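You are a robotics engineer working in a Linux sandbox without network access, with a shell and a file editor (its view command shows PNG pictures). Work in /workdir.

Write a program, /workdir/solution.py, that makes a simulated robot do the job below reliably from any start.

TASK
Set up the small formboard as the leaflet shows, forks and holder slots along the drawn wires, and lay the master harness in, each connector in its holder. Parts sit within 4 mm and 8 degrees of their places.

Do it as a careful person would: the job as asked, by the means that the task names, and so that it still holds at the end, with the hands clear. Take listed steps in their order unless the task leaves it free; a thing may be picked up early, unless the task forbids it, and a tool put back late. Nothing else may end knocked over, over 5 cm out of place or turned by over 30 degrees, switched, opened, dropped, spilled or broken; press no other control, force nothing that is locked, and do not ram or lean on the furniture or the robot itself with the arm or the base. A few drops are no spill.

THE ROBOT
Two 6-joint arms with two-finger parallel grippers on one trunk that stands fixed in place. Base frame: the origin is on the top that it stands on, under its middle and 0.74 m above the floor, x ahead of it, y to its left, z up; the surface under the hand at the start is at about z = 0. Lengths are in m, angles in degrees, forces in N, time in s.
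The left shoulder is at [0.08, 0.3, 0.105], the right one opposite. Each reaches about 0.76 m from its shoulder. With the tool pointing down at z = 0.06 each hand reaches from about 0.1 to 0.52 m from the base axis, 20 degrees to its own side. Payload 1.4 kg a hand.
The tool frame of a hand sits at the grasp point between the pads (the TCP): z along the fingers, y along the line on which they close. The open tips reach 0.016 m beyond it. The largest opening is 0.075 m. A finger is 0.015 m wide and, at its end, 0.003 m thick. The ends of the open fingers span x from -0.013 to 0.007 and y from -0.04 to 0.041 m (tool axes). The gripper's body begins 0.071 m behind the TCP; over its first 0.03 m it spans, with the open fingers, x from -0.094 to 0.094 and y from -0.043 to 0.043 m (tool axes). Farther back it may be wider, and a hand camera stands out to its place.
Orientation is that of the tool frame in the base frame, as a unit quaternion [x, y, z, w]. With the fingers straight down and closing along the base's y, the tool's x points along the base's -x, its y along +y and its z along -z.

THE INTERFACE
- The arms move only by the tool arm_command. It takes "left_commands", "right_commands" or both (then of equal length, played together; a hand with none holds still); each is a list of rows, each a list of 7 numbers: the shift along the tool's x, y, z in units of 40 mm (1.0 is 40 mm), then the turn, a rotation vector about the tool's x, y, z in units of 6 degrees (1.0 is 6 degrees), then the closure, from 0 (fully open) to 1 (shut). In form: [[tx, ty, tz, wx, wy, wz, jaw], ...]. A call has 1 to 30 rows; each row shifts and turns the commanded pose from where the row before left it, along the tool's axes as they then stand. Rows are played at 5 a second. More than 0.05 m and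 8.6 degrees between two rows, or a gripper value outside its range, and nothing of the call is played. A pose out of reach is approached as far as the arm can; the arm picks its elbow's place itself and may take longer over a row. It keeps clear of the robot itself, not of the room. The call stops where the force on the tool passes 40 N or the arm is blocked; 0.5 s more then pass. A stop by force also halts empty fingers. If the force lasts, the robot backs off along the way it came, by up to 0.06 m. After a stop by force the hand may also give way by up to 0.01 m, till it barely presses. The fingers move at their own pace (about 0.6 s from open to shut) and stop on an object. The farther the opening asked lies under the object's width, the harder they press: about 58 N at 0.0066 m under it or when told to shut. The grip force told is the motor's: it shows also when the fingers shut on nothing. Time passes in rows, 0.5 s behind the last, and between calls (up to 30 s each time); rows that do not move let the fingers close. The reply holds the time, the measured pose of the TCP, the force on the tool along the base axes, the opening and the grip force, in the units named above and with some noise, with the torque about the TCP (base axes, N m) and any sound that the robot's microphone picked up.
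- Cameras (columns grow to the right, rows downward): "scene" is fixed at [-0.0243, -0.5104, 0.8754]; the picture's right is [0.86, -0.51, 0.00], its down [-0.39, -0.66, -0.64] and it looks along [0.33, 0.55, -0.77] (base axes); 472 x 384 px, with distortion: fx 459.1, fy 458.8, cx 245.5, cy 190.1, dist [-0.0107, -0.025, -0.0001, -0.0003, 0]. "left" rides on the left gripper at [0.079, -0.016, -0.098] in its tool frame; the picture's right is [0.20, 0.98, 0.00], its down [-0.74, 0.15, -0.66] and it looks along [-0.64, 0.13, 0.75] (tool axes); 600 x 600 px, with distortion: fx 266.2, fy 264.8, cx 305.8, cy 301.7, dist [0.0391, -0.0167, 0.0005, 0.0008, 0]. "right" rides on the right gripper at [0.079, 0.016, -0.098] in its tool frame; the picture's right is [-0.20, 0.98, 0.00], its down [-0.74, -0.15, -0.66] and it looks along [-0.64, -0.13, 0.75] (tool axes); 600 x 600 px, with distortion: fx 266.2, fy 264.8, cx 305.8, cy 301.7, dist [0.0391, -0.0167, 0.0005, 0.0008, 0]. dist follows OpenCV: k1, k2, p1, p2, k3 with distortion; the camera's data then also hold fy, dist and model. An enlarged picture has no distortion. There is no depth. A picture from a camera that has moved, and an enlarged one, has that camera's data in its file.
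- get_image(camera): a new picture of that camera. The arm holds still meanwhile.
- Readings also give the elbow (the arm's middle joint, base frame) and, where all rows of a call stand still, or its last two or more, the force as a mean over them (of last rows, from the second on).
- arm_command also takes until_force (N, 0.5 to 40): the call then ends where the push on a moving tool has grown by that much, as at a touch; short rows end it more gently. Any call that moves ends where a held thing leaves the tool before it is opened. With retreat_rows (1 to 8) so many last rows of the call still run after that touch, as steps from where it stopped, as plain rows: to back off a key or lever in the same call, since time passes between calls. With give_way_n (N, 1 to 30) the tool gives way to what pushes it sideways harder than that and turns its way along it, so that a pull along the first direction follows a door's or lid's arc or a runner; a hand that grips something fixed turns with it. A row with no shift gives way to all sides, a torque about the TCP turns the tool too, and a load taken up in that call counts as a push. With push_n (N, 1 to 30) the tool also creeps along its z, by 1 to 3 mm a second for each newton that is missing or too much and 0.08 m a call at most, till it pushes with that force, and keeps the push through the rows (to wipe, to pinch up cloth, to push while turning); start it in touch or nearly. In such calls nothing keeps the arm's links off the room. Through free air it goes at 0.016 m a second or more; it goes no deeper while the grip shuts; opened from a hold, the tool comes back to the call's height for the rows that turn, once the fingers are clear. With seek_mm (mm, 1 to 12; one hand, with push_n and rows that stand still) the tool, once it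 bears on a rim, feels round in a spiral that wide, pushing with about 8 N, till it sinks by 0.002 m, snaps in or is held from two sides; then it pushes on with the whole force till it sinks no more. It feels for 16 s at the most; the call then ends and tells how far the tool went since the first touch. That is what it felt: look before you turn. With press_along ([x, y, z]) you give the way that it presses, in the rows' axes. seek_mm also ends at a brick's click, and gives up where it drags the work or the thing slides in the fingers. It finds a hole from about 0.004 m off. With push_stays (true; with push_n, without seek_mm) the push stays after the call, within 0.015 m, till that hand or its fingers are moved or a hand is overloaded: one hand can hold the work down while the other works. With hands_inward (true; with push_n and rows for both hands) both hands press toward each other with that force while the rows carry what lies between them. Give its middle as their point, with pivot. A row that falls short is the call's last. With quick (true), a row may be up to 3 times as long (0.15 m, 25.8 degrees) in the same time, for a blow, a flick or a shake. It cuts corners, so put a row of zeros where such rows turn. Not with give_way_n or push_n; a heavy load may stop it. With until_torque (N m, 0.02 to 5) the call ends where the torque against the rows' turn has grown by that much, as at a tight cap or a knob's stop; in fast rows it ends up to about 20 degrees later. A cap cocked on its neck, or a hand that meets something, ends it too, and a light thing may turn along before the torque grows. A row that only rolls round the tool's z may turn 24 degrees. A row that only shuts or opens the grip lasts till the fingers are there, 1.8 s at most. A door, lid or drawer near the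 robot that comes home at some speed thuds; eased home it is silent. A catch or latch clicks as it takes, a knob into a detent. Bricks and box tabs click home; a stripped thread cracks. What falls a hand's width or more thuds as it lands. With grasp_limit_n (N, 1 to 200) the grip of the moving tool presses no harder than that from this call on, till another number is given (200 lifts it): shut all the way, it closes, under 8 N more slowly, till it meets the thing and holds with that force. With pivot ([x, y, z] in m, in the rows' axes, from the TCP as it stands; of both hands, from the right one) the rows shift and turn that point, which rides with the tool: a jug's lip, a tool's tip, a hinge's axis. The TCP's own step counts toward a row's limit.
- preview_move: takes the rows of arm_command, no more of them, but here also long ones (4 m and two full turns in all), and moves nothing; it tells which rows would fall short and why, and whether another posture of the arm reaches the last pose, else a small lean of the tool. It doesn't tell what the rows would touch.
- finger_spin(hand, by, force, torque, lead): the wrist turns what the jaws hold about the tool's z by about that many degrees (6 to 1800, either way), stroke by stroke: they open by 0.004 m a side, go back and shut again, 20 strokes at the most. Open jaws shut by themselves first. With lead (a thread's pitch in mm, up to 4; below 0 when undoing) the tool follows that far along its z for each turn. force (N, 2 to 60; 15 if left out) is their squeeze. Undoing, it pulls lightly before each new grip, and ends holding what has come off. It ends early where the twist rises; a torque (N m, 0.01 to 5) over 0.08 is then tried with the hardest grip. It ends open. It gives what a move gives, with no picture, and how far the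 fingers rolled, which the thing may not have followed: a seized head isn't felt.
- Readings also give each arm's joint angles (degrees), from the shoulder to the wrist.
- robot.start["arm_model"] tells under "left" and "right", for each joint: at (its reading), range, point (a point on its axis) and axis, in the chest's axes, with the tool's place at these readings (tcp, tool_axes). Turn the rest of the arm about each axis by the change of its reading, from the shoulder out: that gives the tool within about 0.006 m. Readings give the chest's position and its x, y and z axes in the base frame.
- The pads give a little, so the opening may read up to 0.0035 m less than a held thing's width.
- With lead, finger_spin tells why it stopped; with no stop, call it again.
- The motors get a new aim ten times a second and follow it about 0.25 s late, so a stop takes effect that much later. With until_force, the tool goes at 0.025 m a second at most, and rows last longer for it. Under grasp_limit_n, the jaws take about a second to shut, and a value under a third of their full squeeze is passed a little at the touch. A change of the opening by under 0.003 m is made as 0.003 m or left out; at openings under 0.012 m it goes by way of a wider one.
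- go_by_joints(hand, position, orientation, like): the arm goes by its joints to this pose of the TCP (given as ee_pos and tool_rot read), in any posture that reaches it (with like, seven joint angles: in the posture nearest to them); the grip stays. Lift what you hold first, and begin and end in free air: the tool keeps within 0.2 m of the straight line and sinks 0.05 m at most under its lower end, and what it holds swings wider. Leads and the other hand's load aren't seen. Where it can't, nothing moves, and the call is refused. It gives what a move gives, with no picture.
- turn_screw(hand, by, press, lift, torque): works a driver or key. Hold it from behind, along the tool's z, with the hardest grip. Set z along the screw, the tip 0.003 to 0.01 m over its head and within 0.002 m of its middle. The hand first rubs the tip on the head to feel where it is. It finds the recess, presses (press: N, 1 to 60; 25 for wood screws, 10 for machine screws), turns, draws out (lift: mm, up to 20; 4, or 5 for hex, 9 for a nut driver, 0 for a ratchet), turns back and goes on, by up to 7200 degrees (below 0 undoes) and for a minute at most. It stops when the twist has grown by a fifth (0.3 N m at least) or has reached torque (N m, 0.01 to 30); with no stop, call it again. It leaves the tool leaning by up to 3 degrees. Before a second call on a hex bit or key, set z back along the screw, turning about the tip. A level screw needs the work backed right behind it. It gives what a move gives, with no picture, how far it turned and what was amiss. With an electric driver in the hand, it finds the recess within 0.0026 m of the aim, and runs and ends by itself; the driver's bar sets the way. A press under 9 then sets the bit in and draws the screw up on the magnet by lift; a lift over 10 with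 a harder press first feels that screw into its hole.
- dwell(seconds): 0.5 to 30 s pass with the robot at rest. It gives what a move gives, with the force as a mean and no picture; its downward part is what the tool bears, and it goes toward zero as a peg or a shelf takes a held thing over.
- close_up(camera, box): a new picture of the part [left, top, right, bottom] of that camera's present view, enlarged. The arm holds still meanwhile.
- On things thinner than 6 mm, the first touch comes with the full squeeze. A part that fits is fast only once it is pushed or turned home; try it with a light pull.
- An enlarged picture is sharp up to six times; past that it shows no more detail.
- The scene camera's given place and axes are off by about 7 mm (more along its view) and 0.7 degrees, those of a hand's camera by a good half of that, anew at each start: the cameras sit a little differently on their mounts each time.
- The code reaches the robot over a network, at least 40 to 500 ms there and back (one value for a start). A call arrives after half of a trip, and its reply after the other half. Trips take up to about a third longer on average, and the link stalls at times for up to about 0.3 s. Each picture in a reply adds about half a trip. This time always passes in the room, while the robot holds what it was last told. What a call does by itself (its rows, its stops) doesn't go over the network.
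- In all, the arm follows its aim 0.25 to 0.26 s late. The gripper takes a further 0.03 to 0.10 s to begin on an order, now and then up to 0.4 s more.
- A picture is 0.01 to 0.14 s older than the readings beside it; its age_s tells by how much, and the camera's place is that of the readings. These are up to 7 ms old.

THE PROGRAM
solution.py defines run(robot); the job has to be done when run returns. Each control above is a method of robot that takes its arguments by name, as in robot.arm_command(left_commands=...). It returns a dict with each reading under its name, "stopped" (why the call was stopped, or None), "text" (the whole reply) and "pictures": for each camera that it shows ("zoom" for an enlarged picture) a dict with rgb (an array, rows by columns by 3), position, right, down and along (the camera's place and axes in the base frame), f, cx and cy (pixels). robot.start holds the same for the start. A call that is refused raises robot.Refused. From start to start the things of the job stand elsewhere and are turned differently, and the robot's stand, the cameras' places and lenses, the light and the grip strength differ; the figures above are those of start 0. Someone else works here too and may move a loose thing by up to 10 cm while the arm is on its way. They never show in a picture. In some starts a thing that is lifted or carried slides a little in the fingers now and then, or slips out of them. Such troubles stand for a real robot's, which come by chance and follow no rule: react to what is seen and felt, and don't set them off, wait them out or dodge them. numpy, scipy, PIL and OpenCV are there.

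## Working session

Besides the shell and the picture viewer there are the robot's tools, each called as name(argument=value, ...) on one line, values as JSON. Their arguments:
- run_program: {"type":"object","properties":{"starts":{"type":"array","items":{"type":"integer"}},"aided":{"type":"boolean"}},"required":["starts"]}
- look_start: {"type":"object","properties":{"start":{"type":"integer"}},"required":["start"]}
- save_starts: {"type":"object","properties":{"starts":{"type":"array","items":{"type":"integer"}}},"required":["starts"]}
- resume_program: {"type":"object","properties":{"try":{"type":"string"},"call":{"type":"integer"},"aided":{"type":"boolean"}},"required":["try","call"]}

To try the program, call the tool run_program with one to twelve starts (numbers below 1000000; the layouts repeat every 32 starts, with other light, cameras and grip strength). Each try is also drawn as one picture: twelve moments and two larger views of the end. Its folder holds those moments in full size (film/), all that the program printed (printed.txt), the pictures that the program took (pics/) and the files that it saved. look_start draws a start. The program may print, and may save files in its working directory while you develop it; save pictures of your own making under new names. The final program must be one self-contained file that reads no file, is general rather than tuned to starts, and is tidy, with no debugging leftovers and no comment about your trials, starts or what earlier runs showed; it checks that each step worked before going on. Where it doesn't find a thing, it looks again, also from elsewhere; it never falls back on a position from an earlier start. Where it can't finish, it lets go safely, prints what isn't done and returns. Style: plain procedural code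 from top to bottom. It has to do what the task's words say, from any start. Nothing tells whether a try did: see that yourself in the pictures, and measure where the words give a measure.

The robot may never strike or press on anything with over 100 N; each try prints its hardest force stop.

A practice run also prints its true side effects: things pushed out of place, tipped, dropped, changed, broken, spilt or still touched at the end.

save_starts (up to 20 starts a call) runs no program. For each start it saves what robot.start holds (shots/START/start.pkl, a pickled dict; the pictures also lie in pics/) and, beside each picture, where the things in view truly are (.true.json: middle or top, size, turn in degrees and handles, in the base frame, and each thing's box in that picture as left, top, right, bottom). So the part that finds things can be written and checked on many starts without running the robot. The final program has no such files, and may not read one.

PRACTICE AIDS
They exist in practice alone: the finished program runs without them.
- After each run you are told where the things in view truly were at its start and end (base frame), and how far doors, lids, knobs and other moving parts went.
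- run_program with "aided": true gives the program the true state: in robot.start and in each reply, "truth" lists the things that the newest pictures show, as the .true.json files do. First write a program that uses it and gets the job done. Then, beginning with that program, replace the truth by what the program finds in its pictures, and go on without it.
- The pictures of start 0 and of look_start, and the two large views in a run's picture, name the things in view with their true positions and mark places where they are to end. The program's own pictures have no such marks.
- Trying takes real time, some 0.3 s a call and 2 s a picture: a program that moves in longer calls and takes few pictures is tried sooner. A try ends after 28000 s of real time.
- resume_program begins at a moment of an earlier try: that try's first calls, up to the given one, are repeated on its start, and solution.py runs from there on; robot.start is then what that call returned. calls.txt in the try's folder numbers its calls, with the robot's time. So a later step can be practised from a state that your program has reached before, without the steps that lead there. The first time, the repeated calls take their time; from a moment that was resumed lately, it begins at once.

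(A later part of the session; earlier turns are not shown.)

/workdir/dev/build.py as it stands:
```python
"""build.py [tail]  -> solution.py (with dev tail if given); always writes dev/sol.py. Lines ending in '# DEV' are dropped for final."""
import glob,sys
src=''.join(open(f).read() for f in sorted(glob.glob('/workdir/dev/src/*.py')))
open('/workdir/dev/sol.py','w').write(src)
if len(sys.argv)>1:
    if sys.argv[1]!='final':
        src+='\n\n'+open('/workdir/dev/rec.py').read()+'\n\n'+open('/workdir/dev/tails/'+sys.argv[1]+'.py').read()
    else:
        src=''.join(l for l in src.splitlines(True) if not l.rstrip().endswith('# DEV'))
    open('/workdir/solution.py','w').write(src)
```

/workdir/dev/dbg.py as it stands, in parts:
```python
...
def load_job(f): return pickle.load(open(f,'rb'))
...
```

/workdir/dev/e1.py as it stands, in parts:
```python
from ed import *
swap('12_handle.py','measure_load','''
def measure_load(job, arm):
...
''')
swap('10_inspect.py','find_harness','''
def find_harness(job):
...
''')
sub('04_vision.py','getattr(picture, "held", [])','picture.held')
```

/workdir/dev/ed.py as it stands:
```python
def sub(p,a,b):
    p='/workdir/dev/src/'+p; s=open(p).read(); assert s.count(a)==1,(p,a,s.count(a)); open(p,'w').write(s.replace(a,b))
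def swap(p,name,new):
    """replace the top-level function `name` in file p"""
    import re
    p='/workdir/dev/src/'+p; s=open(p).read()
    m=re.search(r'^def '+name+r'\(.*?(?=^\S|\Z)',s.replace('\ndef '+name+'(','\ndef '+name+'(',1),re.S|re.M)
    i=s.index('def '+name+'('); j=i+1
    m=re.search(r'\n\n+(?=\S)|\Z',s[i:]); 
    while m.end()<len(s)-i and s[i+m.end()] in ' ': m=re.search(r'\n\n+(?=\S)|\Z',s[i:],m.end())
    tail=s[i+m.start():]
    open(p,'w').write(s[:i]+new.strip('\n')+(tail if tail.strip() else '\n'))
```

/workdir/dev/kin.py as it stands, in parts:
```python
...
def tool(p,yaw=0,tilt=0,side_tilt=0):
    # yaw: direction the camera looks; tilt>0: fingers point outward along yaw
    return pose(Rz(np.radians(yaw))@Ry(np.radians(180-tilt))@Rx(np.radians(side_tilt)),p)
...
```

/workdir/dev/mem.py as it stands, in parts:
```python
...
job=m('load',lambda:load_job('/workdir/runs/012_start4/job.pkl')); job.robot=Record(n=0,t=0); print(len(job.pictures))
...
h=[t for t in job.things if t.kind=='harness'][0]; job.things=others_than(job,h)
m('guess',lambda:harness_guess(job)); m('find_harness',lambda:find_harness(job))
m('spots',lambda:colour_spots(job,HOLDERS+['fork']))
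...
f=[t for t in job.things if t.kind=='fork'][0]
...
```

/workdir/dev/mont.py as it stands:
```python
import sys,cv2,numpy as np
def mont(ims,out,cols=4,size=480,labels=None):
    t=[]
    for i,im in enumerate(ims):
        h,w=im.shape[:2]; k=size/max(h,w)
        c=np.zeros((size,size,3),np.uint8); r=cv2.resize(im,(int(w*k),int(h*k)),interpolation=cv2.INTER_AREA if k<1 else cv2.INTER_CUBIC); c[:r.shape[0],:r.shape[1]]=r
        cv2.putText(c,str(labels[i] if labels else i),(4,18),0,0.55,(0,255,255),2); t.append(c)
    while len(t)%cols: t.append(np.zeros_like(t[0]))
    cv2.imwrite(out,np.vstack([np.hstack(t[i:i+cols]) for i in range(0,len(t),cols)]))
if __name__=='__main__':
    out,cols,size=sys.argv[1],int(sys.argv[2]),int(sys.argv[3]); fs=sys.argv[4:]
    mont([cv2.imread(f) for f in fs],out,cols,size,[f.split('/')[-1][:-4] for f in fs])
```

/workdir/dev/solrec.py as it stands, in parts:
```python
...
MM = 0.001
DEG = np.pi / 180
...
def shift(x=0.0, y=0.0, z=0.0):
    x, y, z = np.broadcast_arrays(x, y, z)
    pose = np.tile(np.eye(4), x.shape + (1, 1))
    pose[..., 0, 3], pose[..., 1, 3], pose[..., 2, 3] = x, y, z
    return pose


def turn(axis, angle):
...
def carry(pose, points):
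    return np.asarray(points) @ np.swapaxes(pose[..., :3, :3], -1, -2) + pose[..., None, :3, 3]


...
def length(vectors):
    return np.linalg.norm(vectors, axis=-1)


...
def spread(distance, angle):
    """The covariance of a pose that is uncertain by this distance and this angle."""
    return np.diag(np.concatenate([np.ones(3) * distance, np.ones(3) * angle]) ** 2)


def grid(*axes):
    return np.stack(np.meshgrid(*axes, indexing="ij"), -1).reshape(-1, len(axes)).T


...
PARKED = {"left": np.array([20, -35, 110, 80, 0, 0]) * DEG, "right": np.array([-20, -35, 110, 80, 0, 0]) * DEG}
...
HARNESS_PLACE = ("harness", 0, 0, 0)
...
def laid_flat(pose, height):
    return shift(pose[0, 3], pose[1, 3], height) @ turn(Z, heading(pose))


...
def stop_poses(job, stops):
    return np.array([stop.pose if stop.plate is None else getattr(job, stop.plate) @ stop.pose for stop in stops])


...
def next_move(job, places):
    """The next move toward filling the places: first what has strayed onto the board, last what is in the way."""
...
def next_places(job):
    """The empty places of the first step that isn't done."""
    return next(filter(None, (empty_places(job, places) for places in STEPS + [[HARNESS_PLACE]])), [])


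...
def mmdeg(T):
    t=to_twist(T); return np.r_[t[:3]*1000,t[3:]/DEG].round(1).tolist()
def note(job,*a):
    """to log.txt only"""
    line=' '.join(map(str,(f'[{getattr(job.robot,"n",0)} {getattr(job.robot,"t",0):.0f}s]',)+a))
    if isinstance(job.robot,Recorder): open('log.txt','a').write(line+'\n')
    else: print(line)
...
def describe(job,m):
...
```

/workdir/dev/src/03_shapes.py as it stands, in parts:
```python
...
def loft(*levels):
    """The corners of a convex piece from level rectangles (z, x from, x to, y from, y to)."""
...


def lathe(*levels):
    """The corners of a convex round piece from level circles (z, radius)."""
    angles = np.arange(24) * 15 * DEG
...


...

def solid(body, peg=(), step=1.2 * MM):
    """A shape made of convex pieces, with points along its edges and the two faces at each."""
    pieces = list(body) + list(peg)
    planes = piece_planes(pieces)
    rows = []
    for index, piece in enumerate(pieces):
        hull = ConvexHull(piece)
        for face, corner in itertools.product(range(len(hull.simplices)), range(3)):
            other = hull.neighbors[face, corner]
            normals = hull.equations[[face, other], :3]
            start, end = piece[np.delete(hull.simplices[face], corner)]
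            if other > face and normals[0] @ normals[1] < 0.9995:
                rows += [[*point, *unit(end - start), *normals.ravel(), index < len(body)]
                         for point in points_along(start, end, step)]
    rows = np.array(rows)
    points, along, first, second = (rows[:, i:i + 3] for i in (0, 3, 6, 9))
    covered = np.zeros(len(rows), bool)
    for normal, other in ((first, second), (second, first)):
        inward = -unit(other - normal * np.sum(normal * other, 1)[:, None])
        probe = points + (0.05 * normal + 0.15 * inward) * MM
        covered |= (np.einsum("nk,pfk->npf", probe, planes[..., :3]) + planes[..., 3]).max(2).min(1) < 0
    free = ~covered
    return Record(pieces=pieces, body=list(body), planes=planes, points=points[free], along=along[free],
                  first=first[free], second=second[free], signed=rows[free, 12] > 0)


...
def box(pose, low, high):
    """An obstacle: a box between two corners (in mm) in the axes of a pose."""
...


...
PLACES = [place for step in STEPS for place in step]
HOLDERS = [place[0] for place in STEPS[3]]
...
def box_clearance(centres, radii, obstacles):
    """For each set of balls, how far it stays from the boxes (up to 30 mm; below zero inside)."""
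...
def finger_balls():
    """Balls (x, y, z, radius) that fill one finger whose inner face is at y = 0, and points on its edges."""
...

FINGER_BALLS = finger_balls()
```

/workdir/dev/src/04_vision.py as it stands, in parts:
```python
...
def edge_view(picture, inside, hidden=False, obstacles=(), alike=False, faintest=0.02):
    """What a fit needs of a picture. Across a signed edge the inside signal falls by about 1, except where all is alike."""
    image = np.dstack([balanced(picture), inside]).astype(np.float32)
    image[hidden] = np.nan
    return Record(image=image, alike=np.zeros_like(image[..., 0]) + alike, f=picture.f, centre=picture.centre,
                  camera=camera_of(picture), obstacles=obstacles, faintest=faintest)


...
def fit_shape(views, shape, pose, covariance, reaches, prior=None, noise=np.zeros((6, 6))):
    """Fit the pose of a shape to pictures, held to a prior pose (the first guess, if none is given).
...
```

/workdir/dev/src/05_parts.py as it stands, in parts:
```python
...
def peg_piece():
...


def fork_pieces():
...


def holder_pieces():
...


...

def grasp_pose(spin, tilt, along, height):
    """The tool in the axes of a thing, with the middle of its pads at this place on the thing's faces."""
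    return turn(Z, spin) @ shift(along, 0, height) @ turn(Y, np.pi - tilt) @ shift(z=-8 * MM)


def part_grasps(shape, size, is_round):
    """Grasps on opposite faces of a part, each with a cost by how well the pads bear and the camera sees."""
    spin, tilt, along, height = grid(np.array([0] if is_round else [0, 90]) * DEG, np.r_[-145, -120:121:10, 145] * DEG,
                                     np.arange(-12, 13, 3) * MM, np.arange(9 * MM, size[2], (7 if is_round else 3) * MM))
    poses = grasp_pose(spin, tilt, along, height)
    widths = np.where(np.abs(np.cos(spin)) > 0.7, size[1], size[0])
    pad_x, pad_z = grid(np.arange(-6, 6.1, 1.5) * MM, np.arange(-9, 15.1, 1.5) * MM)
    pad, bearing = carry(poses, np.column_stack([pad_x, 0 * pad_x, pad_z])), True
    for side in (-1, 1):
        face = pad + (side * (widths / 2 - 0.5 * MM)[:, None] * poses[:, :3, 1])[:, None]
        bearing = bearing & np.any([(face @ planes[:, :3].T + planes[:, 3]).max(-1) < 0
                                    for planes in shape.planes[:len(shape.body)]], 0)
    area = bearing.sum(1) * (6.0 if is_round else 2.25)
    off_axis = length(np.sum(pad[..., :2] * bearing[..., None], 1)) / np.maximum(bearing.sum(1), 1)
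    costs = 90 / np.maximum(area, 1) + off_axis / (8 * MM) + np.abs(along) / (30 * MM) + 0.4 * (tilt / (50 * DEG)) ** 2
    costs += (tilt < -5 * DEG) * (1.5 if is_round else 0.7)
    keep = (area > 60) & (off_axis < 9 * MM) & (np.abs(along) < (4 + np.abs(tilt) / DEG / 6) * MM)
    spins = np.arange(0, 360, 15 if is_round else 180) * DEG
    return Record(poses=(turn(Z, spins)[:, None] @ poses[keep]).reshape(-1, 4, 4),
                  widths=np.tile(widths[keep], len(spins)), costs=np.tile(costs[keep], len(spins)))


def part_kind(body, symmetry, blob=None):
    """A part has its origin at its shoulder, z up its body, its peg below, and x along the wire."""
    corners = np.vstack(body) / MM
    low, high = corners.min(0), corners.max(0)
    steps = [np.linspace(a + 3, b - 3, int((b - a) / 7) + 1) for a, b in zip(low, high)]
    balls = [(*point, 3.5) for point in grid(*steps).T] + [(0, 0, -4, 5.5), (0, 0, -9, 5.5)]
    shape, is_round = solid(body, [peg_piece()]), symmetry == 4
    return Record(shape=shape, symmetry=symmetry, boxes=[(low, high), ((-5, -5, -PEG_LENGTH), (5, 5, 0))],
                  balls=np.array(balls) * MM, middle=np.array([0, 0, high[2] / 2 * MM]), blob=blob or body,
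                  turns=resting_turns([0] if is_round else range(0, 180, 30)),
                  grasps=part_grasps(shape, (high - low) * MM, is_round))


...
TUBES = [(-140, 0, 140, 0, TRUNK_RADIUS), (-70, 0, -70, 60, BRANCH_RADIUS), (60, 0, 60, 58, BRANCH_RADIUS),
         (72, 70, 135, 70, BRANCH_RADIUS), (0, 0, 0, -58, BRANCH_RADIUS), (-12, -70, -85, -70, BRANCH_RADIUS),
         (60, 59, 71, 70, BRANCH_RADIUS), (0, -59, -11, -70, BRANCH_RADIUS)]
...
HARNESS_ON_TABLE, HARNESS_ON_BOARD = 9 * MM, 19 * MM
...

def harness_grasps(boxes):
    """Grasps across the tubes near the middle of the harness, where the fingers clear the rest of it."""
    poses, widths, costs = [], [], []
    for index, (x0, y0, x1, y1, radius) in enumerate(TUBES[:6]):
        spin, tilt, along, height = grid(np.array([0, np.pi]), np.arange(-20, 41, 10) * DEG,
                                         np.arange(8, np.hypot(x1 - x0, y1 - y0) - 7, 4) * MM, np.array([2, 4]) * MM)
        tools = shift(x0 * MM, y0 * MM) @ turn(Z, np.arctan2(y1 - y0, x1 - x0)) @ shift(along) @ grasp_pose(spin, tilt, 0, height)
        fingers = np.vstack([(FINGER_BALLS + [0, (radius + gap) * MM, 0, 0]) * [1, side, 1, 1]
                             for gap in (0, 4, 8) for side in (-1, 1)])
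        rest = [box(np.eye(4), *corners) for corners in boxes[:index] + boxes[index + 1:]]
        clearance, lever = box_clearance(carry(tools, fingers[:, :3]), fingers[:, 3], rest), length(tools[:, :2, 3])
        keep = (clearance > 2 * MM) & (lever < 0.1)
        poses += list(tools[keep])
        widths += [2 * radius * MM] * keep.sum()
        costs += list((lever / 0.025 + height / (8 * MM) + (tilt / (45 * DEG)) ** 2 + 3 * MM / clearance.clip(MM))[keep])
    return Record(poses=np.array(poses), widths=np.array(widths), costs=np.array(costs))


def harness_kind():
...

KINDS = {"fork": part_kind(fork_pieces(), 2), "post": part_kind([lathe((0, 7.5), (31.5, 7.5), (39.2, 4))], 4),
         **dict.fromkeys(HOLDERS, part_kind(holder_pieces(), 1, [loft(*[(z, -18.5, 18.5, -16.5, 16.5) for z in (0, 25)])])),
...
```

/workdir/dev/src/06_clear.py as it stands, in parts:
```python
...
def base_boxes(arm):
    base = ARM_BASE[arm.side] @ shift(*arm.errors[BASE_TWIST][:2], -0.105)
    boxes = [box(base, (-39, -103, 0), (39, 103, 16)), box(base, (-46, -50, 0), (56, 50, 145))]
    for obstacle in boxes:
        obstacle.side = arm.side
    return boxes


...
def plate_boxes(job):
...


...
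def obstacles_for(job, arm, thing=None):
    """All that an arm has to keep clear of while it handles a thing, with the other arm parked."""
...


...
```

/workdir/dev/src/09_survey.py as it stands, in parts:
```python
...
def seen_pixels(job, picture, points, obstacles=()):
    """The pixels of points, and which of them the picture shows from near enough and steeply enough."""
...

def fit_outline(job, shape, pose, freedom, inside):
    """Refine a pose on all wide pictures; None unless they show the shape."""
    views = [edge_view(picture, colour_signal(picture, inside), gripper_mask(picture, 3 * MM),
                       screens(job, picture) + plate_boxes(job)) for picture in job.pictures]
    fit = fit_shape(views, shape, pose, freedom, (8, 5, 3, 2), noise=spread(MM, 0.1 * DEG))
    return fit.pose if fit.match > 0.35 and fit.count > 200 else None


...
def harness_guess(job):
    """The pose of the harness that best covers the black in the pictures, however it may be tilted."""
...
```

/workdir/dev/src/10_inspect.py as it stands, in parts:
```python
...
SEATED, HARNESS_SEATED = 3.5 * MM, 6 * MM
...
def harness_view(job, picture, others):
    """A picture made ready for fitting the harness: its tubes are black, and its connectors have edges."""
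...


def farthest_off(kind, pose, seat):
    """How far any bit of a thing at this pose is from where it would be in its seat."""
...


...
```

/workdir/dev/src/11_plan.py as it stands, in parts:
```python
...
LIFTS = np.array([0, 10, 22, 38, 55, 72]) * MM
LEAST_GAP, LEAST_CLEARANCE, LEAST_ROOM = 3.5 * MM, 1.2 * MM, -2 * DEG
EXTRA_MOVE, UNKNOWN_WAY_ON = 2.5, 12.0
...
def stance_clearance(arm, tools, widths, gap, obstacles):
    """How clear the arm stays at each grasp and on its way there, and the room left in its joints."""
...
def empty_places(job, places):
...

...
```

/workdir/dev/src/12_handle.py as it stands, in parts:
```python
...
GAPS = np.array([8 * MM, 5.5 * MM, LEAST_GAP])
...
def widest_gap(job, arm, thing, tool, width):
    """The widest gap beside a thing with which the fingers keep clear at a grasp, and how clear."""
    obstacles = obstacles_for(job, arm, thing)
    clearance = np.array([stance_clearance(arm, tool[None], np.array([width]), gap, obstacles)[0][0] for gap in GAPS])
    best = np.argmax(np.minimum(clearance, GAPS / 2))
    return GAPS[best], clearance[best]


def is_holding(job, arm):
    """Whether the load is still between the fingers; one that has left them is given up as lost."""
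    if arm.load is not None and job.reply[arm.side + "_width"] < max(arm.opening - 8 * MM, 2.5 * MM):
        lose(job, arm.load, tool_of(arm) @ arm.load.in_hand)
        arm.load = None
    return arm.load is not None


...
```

View /workdir/dev/v/m.png

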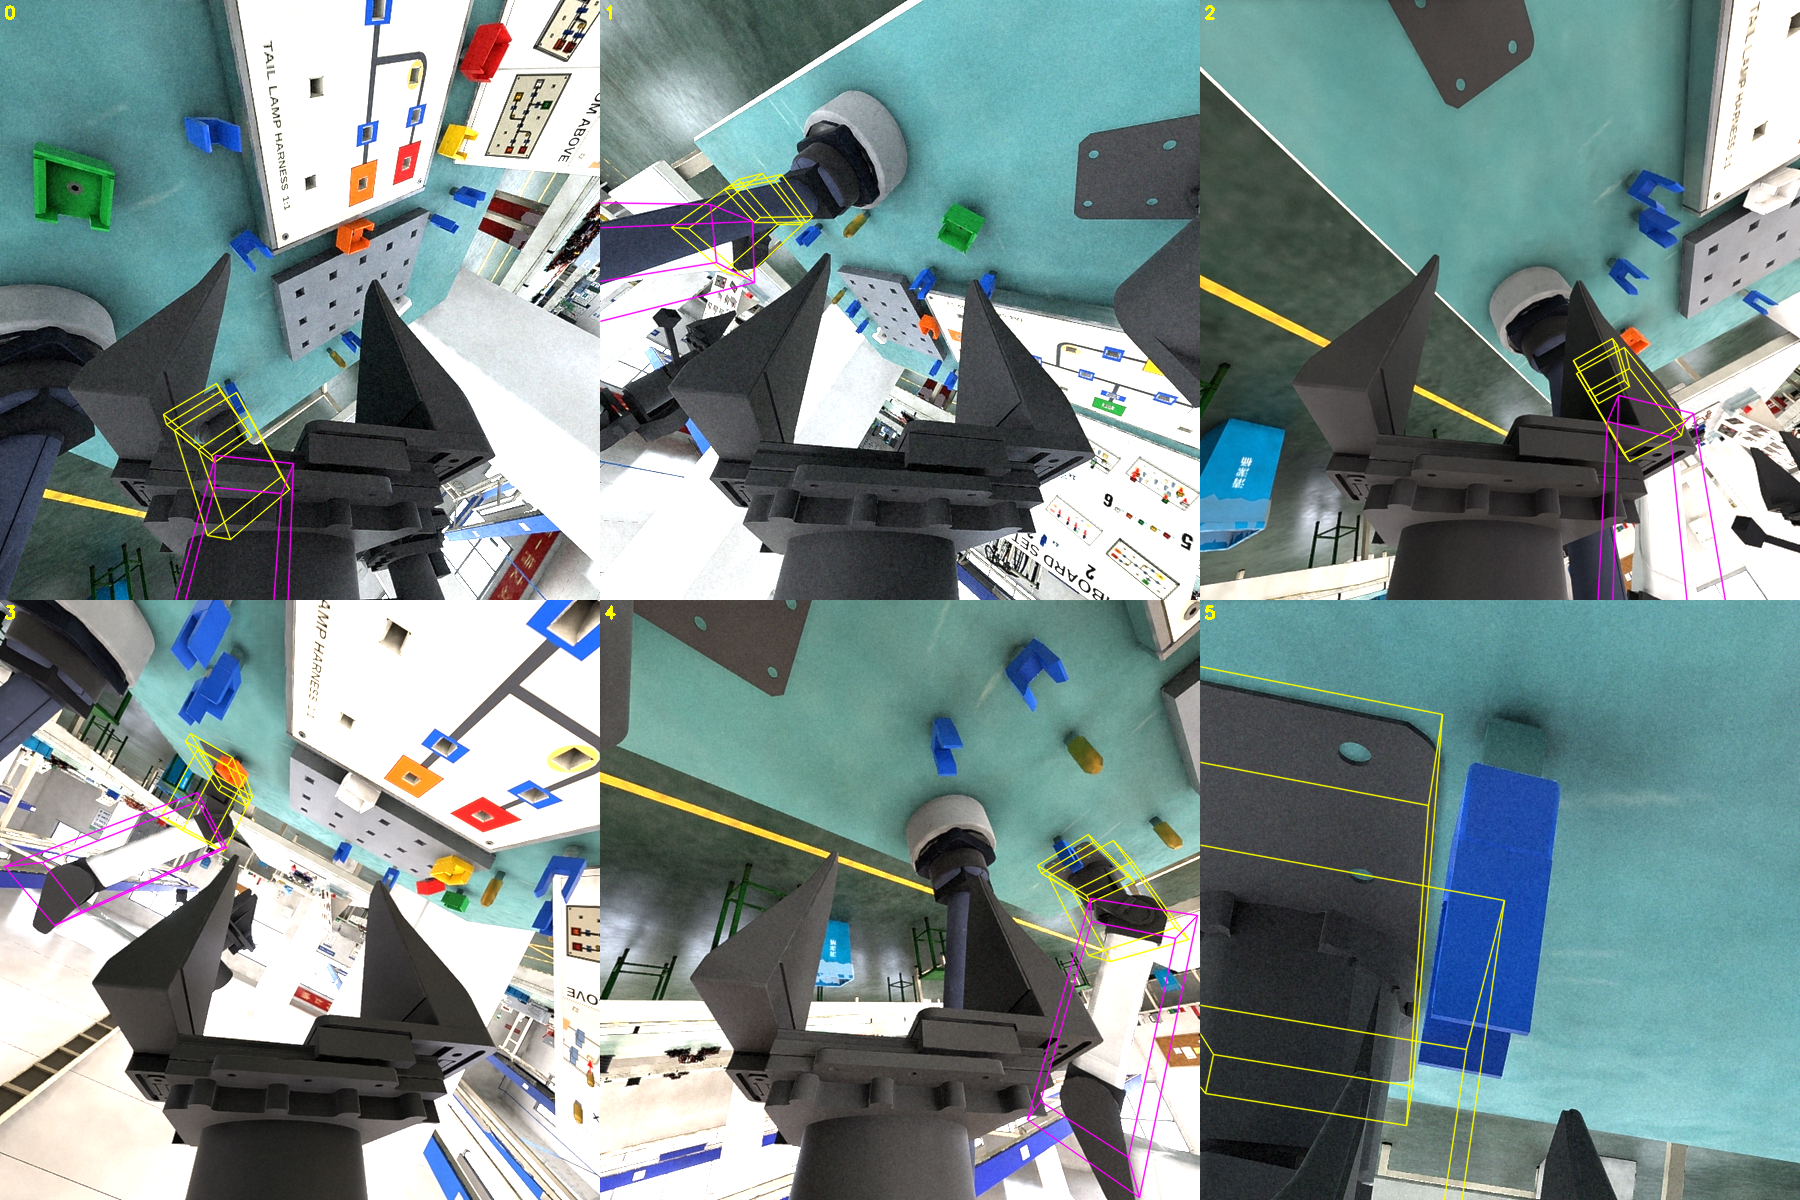

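```bash
cd /workdir/dev && cat > e3.py <<'EOF'
from ed import *
sub('03_shapes.py','''def solid(body, peg=(), step=1.2 * MM):''','''def height_over(points, planes):
    """About how far points lie outside convex pieces that are given by their planes; below zero inside."""
    parts = np.array_split(np.reshape(points, (-1, 3)), np.size(points) // 3000 + 1)
    heights = [(planes[..., :3] @ part.T + planes[..., 3:]).max(1).min(0) for part in parts]
    return np.concatenate(heights).reshape(np.shape(points)[:-1])


def solid(body, peg=(), step=1.2 * MM):''')
sub('03_shapes.py','''        probe = points + (0.05 * normal + 0.15 * inward) * MM
        covered |= (np.einsum("nk,pfk->npf", probe, planes[..., :3]) + planes[..., 3]).max(2).min(1) < 0
''','''        covered |= height_over(points + (0.05 * normal + 0.15 * inward) * MM, planes) < 0
''')
sub('03_shapes.py','''FINGER_BALLS = finger_balls()''','''FINGER_BALLS = finger_balls()
LEAST_GAP, THIN = 3.5 * MM, 6 * MM


def both_fingers(opening):
    return np.vstack([(FINGER_BALLS + [0, opening / 2, 0, 0]) * [1, side, 1, 1] for side in (-1, 1)])''')
swap('05_parts.py','grasp_pose','''
def grasp_pose(spin, tilt, along, aside, height):
    """The tool in the axes of a thing, with the middle of its pads at this place on the thing's faces."""
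    return turn(Z, spin) @ shift(along, aside, height) @ turn(Y, np.pi - tilt) @ shift(z=-8 * MM)
''')
swap('05_parts.py','part_grasps','''
def face_grasps(shape, spin, aside, width, is_round):
    """Grasps on two opposite faces of a part, each with a cost by how well the pads bear and the camera sees."""
    tilt, along, height = grid(np.r_[-145, -120:121:10, 145] * DEG, np.arange(-12, 13, 3) * MM,
                               np.arange(9 * MM, shape.points[:, 2].max(), (7 if is_round else 3) * MM))
    poses = grasp_pose(spin, tilt, along, aside, height)
    pad_x, pad_z = grid(np.arange(-6, 6.1, 1.5) * MM, np.arange(-9, 15.1, 1.5) * MM)
    pad, inward = carry(poses, np.column_stack([pad_x, 0 * pad_x, pad_z])), (width / 2 - 0.5 * MM) * poses[0, :3, 1]
    bearing = np.all([height_over(pad + side * inward, shape.planes[:len(shape.body)]) < 0 for side in (-1, 1)], 0)
    area = bearing.sum(1) * (6.0 if is_round else 2.25)
    off_axis = np.abs(np.sum(pad @ turn(Z, spin)[:3, 0] * bearing, 1)) / np.maximum(bearing.sum(1), 1)
    costs = 90 / np.maximum(area, 1) + off_axis / (8 * MM) + np.abs(along) / (30 * MM) + 0.4 * (tilt / (50 * DEG)) ** 2
    costs += (tilt < -5 * DEG) * (1.5 if is_round else 0.7) + 3 * (width < THIN)
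    keep = (area > 60) & (off_axis < 9 * MM) & (np.abs(along) < (4 + np.abs(tilt) / DEG / 6) * MM)
    if width < THIN:
        keep &= np.round(height / MM) % 6 == 3
        fingers = both_fingers(width + 2 * LEAST_GAP)
        keep[keep] = (height_over(carry(poses[keep], fingers[:, :3]), shape.planes) - fingers[:, 3]).min(1) > 2.5 * MM
    return [(turned @ pose, width, cost) for turned in turn(Z, np.arange(0, 360, 15 if is_round else 180) * DEG)
            for pose, cost in zip(poses[keep], costs[keep])]


def grasp_table(grasps):
    poses, widths, costs = (np.array(column) for column in zip(*grasps))
    return Record(poses=poses, widths=widths, costs=costs)
''')
sub('05_parts.py','''def part_kind(body, symmetry, blob=None):
    """A part has its origin at its shoulder, z up its body, its peg below, and x along the wire."""
''','''def part_kind(body, symmetry, faces, blob=None):
    """A part has its origin at its shoulder, z up its body, its peg below, and x along the wire.

    It is grasped on pairs of faces: (their heading, how far their middle lies aside, their distance).
    """
''')
sub('05_parts.py','''    shape, is_round = solid(body, [peg_piece()]), symmetry == 4
''','''    shape, is_round = solid(body, [peg_piece()]), symmetry == 4
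    grasps = [grasp for spin, aside, width in faces for grasp in face_grasps(shape, spin * DEG, aside * MM, width * MM, is_round)]
''')
sub('05_parts.py','''range(0, 180, 30)),
                  grasps=part_grasps(shape, (high - low) * MM, is_round))''','''range(0, 180, 30)), grasps=grasp_table(grasps))''')
swap('05_parts.py','harness_grasps','''
def harness_grasps(boxes):
    """Grasps across the tubes near the middle of the harness, where the fingers clear the rest of it."""
    grasps = []
    for index, (x0, y0, x1, y1, radius) in enumerate(TUBES[:6]):
        spin, tilt, along, height = grid(np.array([0, np.pi]), np.arange(-20, 41, 10) * DEG,
                                         np.arange(8, np.hypot(x1 - x0, y1 - y0) - 7, 4) * MM, np.array([2, 4]) * MM)
        tube = shift(x0 * MM, y0 * MM) @ turn(Z, np.arctan2(y1 - y0, x1 - x0))
        tools = tube @ shift(along) @ grasp_pose(spin, tilt, 0, 0, height)
        fingers = np.vstack([both_fingers(2 * (radius + gap) * MM) for gap in (0, 4, 8)])
        rest = [box(np.eye(4), *corners) for corners in boxes[:index] + boxes[index + 1:]]
        clearance = np.concatenate([box_clearance(carry(part, fingers[:, :3]), fingers[:, 3], rest) for part in np.array_split(tools, 8)])
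        lever = length(tools[:, :2, 3])
        costs = lever / 0.025 + height / (8 * MM) + (tilt / (45 * DEG)) ** 2 + 3 * MM / clearance.clip(MM)
        keep = (clearance > 2 * MM) & (lever < 0.1)
        grasps += [(tool, 2 * radius * MM, cost) for tool, cost in zip(tools[keep], costs[keep])]
    return grasp_table(grasps)
''')
s=open('src/05_parts.py').read(); i=s.index('KINDS = {')
open('src/05_parts.py','w').write(s[:i]+'''HOLDER = part_kind(holder_pieces(), 1, [(0, 0, 33), (90, 0, 37), (0, -14.5, 4), (0, 14.5, 4)],
                   [loft(*[(z, -18.5, 18.5, -16.5, 16.5) for z in (0, 25)])])
KINDS = {"fork": part_kind(fork_pieces(), 2, [(0, 0, 23), (90, 0, 14), (0, -9, 5), (0, 9, 5)]),
         "post": part_kind([lathe((0, 7.5), (31.5, 7.5), (39.2, 4))], 4, [(0, 0, 15)]),
         "harness": harness_kind(), **dict.fromkeys(HOLDERS, HOLDER)}
''')
sub('11_plan.py','LEAST_GAP, LEAST_CLEARANCE, LEAST_ROOM = 3.5 * MM, 1.2 * MM, -2 * DEG','LEAST_CLEARANCE, LEAST_ROOM = 1.2 * MM, -2 * DEG')
sub('12_handle.py','''    obstacles = obstacles_for(job, arm, thing)
    clearance = np.array([stance_clearance(arm, tool[None], np.array([width]), gap, obstacles)[0][0] for gap in GAPS])
    best = np.argmax(np.minimum(clearance, GAPS / 2))
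    return GAPS[best], clearance[best]''','''    obstacles, gaps = obstacles_for(job, arm, thing), GAPS[-1:] if width < THIN else GAPS
    clearance = np.array([stance_clearance(arm, tool[None], np.array([width]), gap, obstacles)[0][0] for gap in gaps])
    best = np.argmax(np.minimum(clearance, gaps / 2))
    return gaps[best], clearance[best]''')
sub('12_handle.py','max(arm.opening - 8 * MM, 2.5 * MM)','max(arm.opening - 8 * MM, 1.5 * MM)')
sub('06_clear.py','box(base, (-46, -50, 0), (56, 50, 145))]','box(base, (-52, -60, 0), (62, 60, 155))]')
sub('04_vision.py','alike=np.zeros_like(image[..., 0]) + alike','alike=np.zeros(image.shape[:2], np.uint8) + alike')
sub('09_survey.py','''def fit_outline(job, shape, pose, freedom, inside):
    """Refine a pose on all wide pictures; None unless they show the shape."""
''','''def best_pictures(job, shape, pose):
    """The wide pictures that show most of a shape."""
    points = carry(pose, shape.points[::len(shape.points) // 100 + 1])[None]
    return sorted(job.pictures, key=lambda picture: -seen_pixels(job, picture, points)[1].sum())[:14]


def fit_outline(job, shape, pose, freedom, inside):
    """Refine a pose on the wide pictures; None unless they show the shape."""
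''')
sub('09_survey.py','plate_boxes(job)) for picture in job.pictures]','plate_boxes(job)) for picture in best_pictures(job, shape, pose)]')
swap('10_inspect.py','find_harness','''
def fit_harness(job, guess):
    shape = KINDS["harness"].shape
    views = [harness_view(job, picture, job.things) for picture in best_pictures(job, shape, guess)]
    fit = fit_shape(views, shape, guess, spread(4 * MM, 2 * DEG), (8, 6, 4, 3, 2), noise=spread(MM, 0.1 * DEG))
    return Record(pose=fit.pose, match=fit.match if fit.count > 150 else 0.0)


def find_harness(job):
    """Find the harness in the wide pictures: on the table, in its place, or lying across something."""
    seat = job.board @ shift(z=HARNESS_ON_BOARD)
    fits = [fit_harness(job, guess) for guess in [harness_guess(job)] + [seat] * (not empty_places(job, PLACES))]
    fit = max(fits, key=lambda fit: fit.match)
    note(job, "harness", [round(float(f.match), 2) for f in fits], mmdeg(fit.pose), round(farthest_off("harness", fit.pose, seat) / MM, 1))  # DEV
    if fit.match > 0.3:
        rests = [(seat, HARNESS_SEATED), (laid_flat(fit.pose, HARNESS_ON_TABLE), SEATED)]
        pose = next((rest for rest, slack in rests if farthest_off("harness", fit.pose, rest) < slack), fit.pose)
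        job.things.append(Record(kind="harness", pose=pose, moves=0))
''')
EOF
python3 e3.py && python3 build.py && grep -h harness ../runs/012_*/log.txt | grep 'np.float' | cut -c1-200 | tail -22; sed -i "/^m('solid'/d;/^m('hk'/d;/^m('holder'/d;/^m('post'/d" mem.py && python3 mem.py
```

```text
[93 205s] harness [(np.float64(0.73), 10313)] [386.0, 594.1, 8.1, -0.0, -0.1, 104.0] 722.8
[790 1426s] harness [(np.float64(0.73), 2084), (np.float64(0.73), 2083)] [338.3, 197.6, 46.8, -0.2, 0.1, -90.0] 2.5
[95 218s] harness [(np.float64(0.77), 7691)] [174.9, 571.7, 9.0, 0.0, 0.0, 29.8] 683.9
[764 1405s] harness [(np.float64(0.73), 2440), (np.float64(0.73), 2432)] [316.9, 203.4, 46.8, -0.2, 0.2, -89.2] 2.2
[96 222s] harness [(np.float64(0.79), 7353)] [424.4, 624.1, 7.8, 0.1, -0.1, 104.0] 758.0
[685 1360s] harness [(np.float64(0.73), 2401), (np.float64(0.73), 2395)] [336.0, 193.9, 46.6, -0.0, -0.1, -90.3] 2.9
[91 236s] harness [(np.float64(0.78), 7791)] [302.3, 574.5, 8.0, -0.0, 0.0, -161.7] 526.5
[769 1852s] harness [(np.float64(0.77), 2659), (np.float64(0.38), 120)] [320.2, 549.2, 10.0, -0.2, -0.2, 20.2] 637.8
[810 1950s] harness [(np.float64(0.75), 2344), (np.float64(0.75), 2344)] [329.0, 198.3, 46.1, 0.0, 0.1, -89.9] 1.4
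[92 229s] harness [(np.float64(0.78), 8752)] [274.9, 548.8, 9.0, -0.0, 0.0, 21.8] 639.4
[755 1724s] harness [(np.float64(0.74), 2332), (np.float64(0.74), 2334)] [337.2, 200.5, 46.3, 0.2, 0.1, -89.5] 2.9
[93 212s] harness [(np.float64(0.78), 8615)] [351.9, 620.2, 8.1, -0.1, 0.0, -30.3] 577.4
[448 1026s] harness [(np.float64(0.76), 4014)] [352.0, 620.2, 8.9, -0.2, -0.0, -30.3] 577.5
[546 1283s] harness [(np.float64(0.75), 4443)] [351.7, 620.4, 8.3, 0.0, -0.2, -30.3] 577.5
[643 1548s] harness [(np.float64(0.76), 3549)] [352.2, 620.4, 8.5, -0.3, -0.2, -30.5] 577.1
[740 1802s] harness [(np.float64(0.77), 4168)] [351.9, 620.1, 9.0, -0.1, -0.0, -30.3] 577.3
[105 231s] harness [(np.float64(0.74), 7173)] [311.1, 579.8, 8.8, -0.0, 0.0, -66.2] 430.6
[744 1429s] harness [(np.float64(0.74), 2247), (np.float64(0.74), 2249)] [327.1, 197.1, 46.8, -0.1, 0.1, -90.2] 2.4
(78, 78)
import (116, 124) 29
load 42 MB 0.0 s (145, 145)
41
block 178 MB 8.8 s (185, 337)
leaflet 97 MB 6.0 s (175, 337)
table 12 MB 2.7 s (176, 337)
guess 138 MB 8.8 s (180, 337)
[0 0s] harness [0.76] [352.6, 621.0, 7.8, -0.3, -0.0, -30.4] 577.6
find_harness 138 MB 12.3 s (262, 337)
spots 53 MB 11.8 s (262, 337)
viewpoints 12 MB 0.1 s (263, 337)
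next_move 14 MB 8.6 s (159, 337)
wait 12 MB 4.2 s (166, 337)
lying 12 MB 15.1 s (166, 337)
harness 11 MB 0.9 s (167, 337)
```

```bash
cd /workdir/dev && cat > plansim.py <<'EOF'
import sys; args=sys.argv[1:]
exec(open('/workdir/dev/dbg.py').read())
verbose='-v' in args
for run in [p for a in args if a!='-v' for p in sorted(glob.glob('/workdir/runs/'+a))]:
    if not os.path.exists(run+'/job.pkl'): continue
    job=load_job(run+'/job.pkl'); job.robot=Record(n=0,t=0); job.pictures=[]; t=time.time(); log=[]
    for arm in job.arms.values(): arm.joints=PARKED[arm.side]
    for i in range(40):
        places=next_places(job)
        if not places: break
        m=next_move(job,places)
        if m is None: log.append('STUCK '+str([p[0] for p in places])); break
        if verbose or m.cost>4 or m.width<THIN: log.append(describe(job,m))
        m.thing.pose=stop_poses(job,[m.stop])[0]; m.thing.moves+=1
    print(os.path.basename(run),'moves',i,'left',len(empty_places(job,PLACES+[HARNESS_PLACE])),f'{time.time()-t:.0f}s',*['\n    '+l for l in log],flush=True)
EOF
python3 -c "
exec(open('dbg.py').read())
for k in ('fork','post','red','harness'): g=KINDS[k].grasps; print(k,len(g.costs),(g.widths<THIN).sum())"
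(python3 plansim.py 012_start4 012_start0 012_start2 011_start1 > o1.txt & python3 plansim.py 012_start6 012_start11 012_start15 012_start13 > o2.txt; wait); cat o1.txt o2.txt
```

```text
fork 7682 712
post 16272 0
red 2944 0
harness 1162 0
012_start4 moves 19 left 0 46s 
    fork [ 0.304 -0.031  0.007] t90 r w5 tool 10>10 -> None [142 -30] 41 c33.6 
    fork [ 0.419 -0.031  0.007] t90 r w5 tool 20>20 -> None [142 -30] 41 c35.3 
    fork [ 0.142 -0.03   0.007] t90 l w23 tool 50>-40 -> board [-55 -70] 0 c4.8 
    red [ 0.222 -0.285  0.014] t0 r w33 tool 0>0 -> block [-112   58] 180 c4.9
012_start0 moves 21 left 0 54s 
    fork [ 0.58  -0.047  0.014] t0 r w14 tool 40>40 -> block [-112  -58] -90 c4.4 
    fork [ 0.112 -0.201  0.014] t0 l w14 tool 40>40 -> block [-112   58] -90 c5.8 
    green [0.097 0.102 0.014] t0 l w37 tool 0>0 -> board [-70  80] -90 c4.4 
    yellow [0.506 0.046 0.014] t0 l w33 tool 20>20 -> board [-105  -70] 0 c4.0 
    red [0.507 0.131 0.014] t0 r w33 tool 50>50 -> block [-112   58] 180 c4.3 
    white [ 0.485 -0.251  0.017] t90 r w37 tool 10>10 -> None [150 -61] 14 c20.8 
    white [ 0.15  -0.061  0.016] t90 l w37 tool 50>-40 -> block [-112   58] -90 c10.9 
    harness [0.386 0.594 0.009] t0 l w9 tool 30>30 -> board [0 0] 0 c6.0
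012_start2 moves 18 left 0 35s 
    green [ 0.583 -0.22   0.014] t0 r w33 tool 40>40 -> block [-112   58] 180 c4.2 
    yellow [ 0.47  -0.077  0.021] t0 r w33 tool 30>30 -> board [ 70 -60] 180 c4.7 
    red [ 0.517 -0.222  0.013] t43 r w33 tool 17>60 -> block [-112    0] 90 c4.1
011_start1 moves 18 left 0 40s 
    fork [ 0.159 -0.27   0.014] t0 r w23 tool 0>0 -> block [-112   58] -90 c4.8 
    yellow [ 0.071 -0.019  0.014] t0 r w37 tool 40>40 -> block [-112   58] 0 c6.1 
    harness [0.405 0.587 0.009] t0 l w9 tool 30>30 -> board [0 0] 0 c6.0
012_start6 moves 18 left 0 39s 
    fork [0.472 0.193 0.01 ] t68 l w23 tool 27>-10 -> None [252 461] 101 c33.4 
    yellow [ 0.582 -0.086  0.014] t0 r w33 tool 40>40 -> board [ 70 -60] -90 c5.0 
    green [ 0.176 -0.065  0.019] t90 l w33 tool 40>-50 -> block [-112   58] 180 c5.8
012_start11 moves 18 left 0 49s 
    fork [ 0.268 -0.015  0.011] t62 r w5 tool 43>-20 -> block [-112   58] 0 c8.8 
    post [ 0.01  -0.185  0.008] t91 r w15 tool -31>60 -> block [-56  58] 0 c11.4
012_start15 moves 22 left 0 55s 
    orange [ 0.495 -0.024  0.017] t90 r w37 tool 30>30 -> None [150 -61] -166 c21.4 
    orange [ 0.15  -0.061  0.017] t90 l w37 tool 50>-40 -> block [-112   58] 90 c8.8 
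    harness [0.302 0.574 0.009] t0 l w7 tool 0>0 -> None [320 600] 40 c7.8
012_start13 moves 17 left 0 33s 
    harness [0.424 0.624 0.009] t0 l w9 tool 40>40 -> board [0 0] 0 c6.7
```

```bash
cd /workdir/dev && python3 - <<'EOF'
exec(open('dbg.py').read())
shape=KINDS['red'].shape
tilt,along,height=grid(np.arange(-40,41,10)*DEG,np.arange(-6,7,3)*MM,np.array([21,24])*MM)
P=grasp_pose(0,tilt,along,14.5*MM,height); f=both_fingers(11*MM)
c=(height_over(carry(P,f[:,:3]),shape.planes)-f[:,3]).min(1)
for i in np.argsort(-c)[:10]: print(tilt[i]/DEG,along[i],height[i],c[i].round(4))
EOF
```

```text
10.0 0.0 0.024 0.0035
10.0 -0.003 0.024 0.0035
20.0 -0.003 0.024 0.0035
0.0 -0.003 0.024 0.0035
40.0 0.0 0.024 0.0035
29.999999999999996 0.0 0.024 0.0035
29.999999999999996 -0.003 0.024 0.0035
20.0 0.0 0.024 0.0035
40.0 -0.003 0.024 0.0035
20.0 -0.006 0.024 0.0028
```

```bash
cd /workdir/dev && python3 - <<'EOF'
from ed import *
sub('05_parts.py','''        keep &= np.round(height / MM) % 6 == 3
''','')
sub('05_parts.py','.min(1) > 2.5 * MM','.min(1) > 2 * MM')
EOF
python3 build.py t2 && time python3 -c "
exec(open('dbg.py').read())
for k in ('fork','post','red','harness'): g=KINDS[k].grasps; print(k,len(g.costs),(g.widths<THIN).sum(), g.costs[g.widths<THIN].min(initial=99))"
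```

```text
fork 8714 1744 3.341880341880342
post 16272 0 99.0
red 2976 32 4.363888888888889
harness 1162 0 99.0
real	0m2.524s
user	0m2.580s
sys	0m0.102s
```

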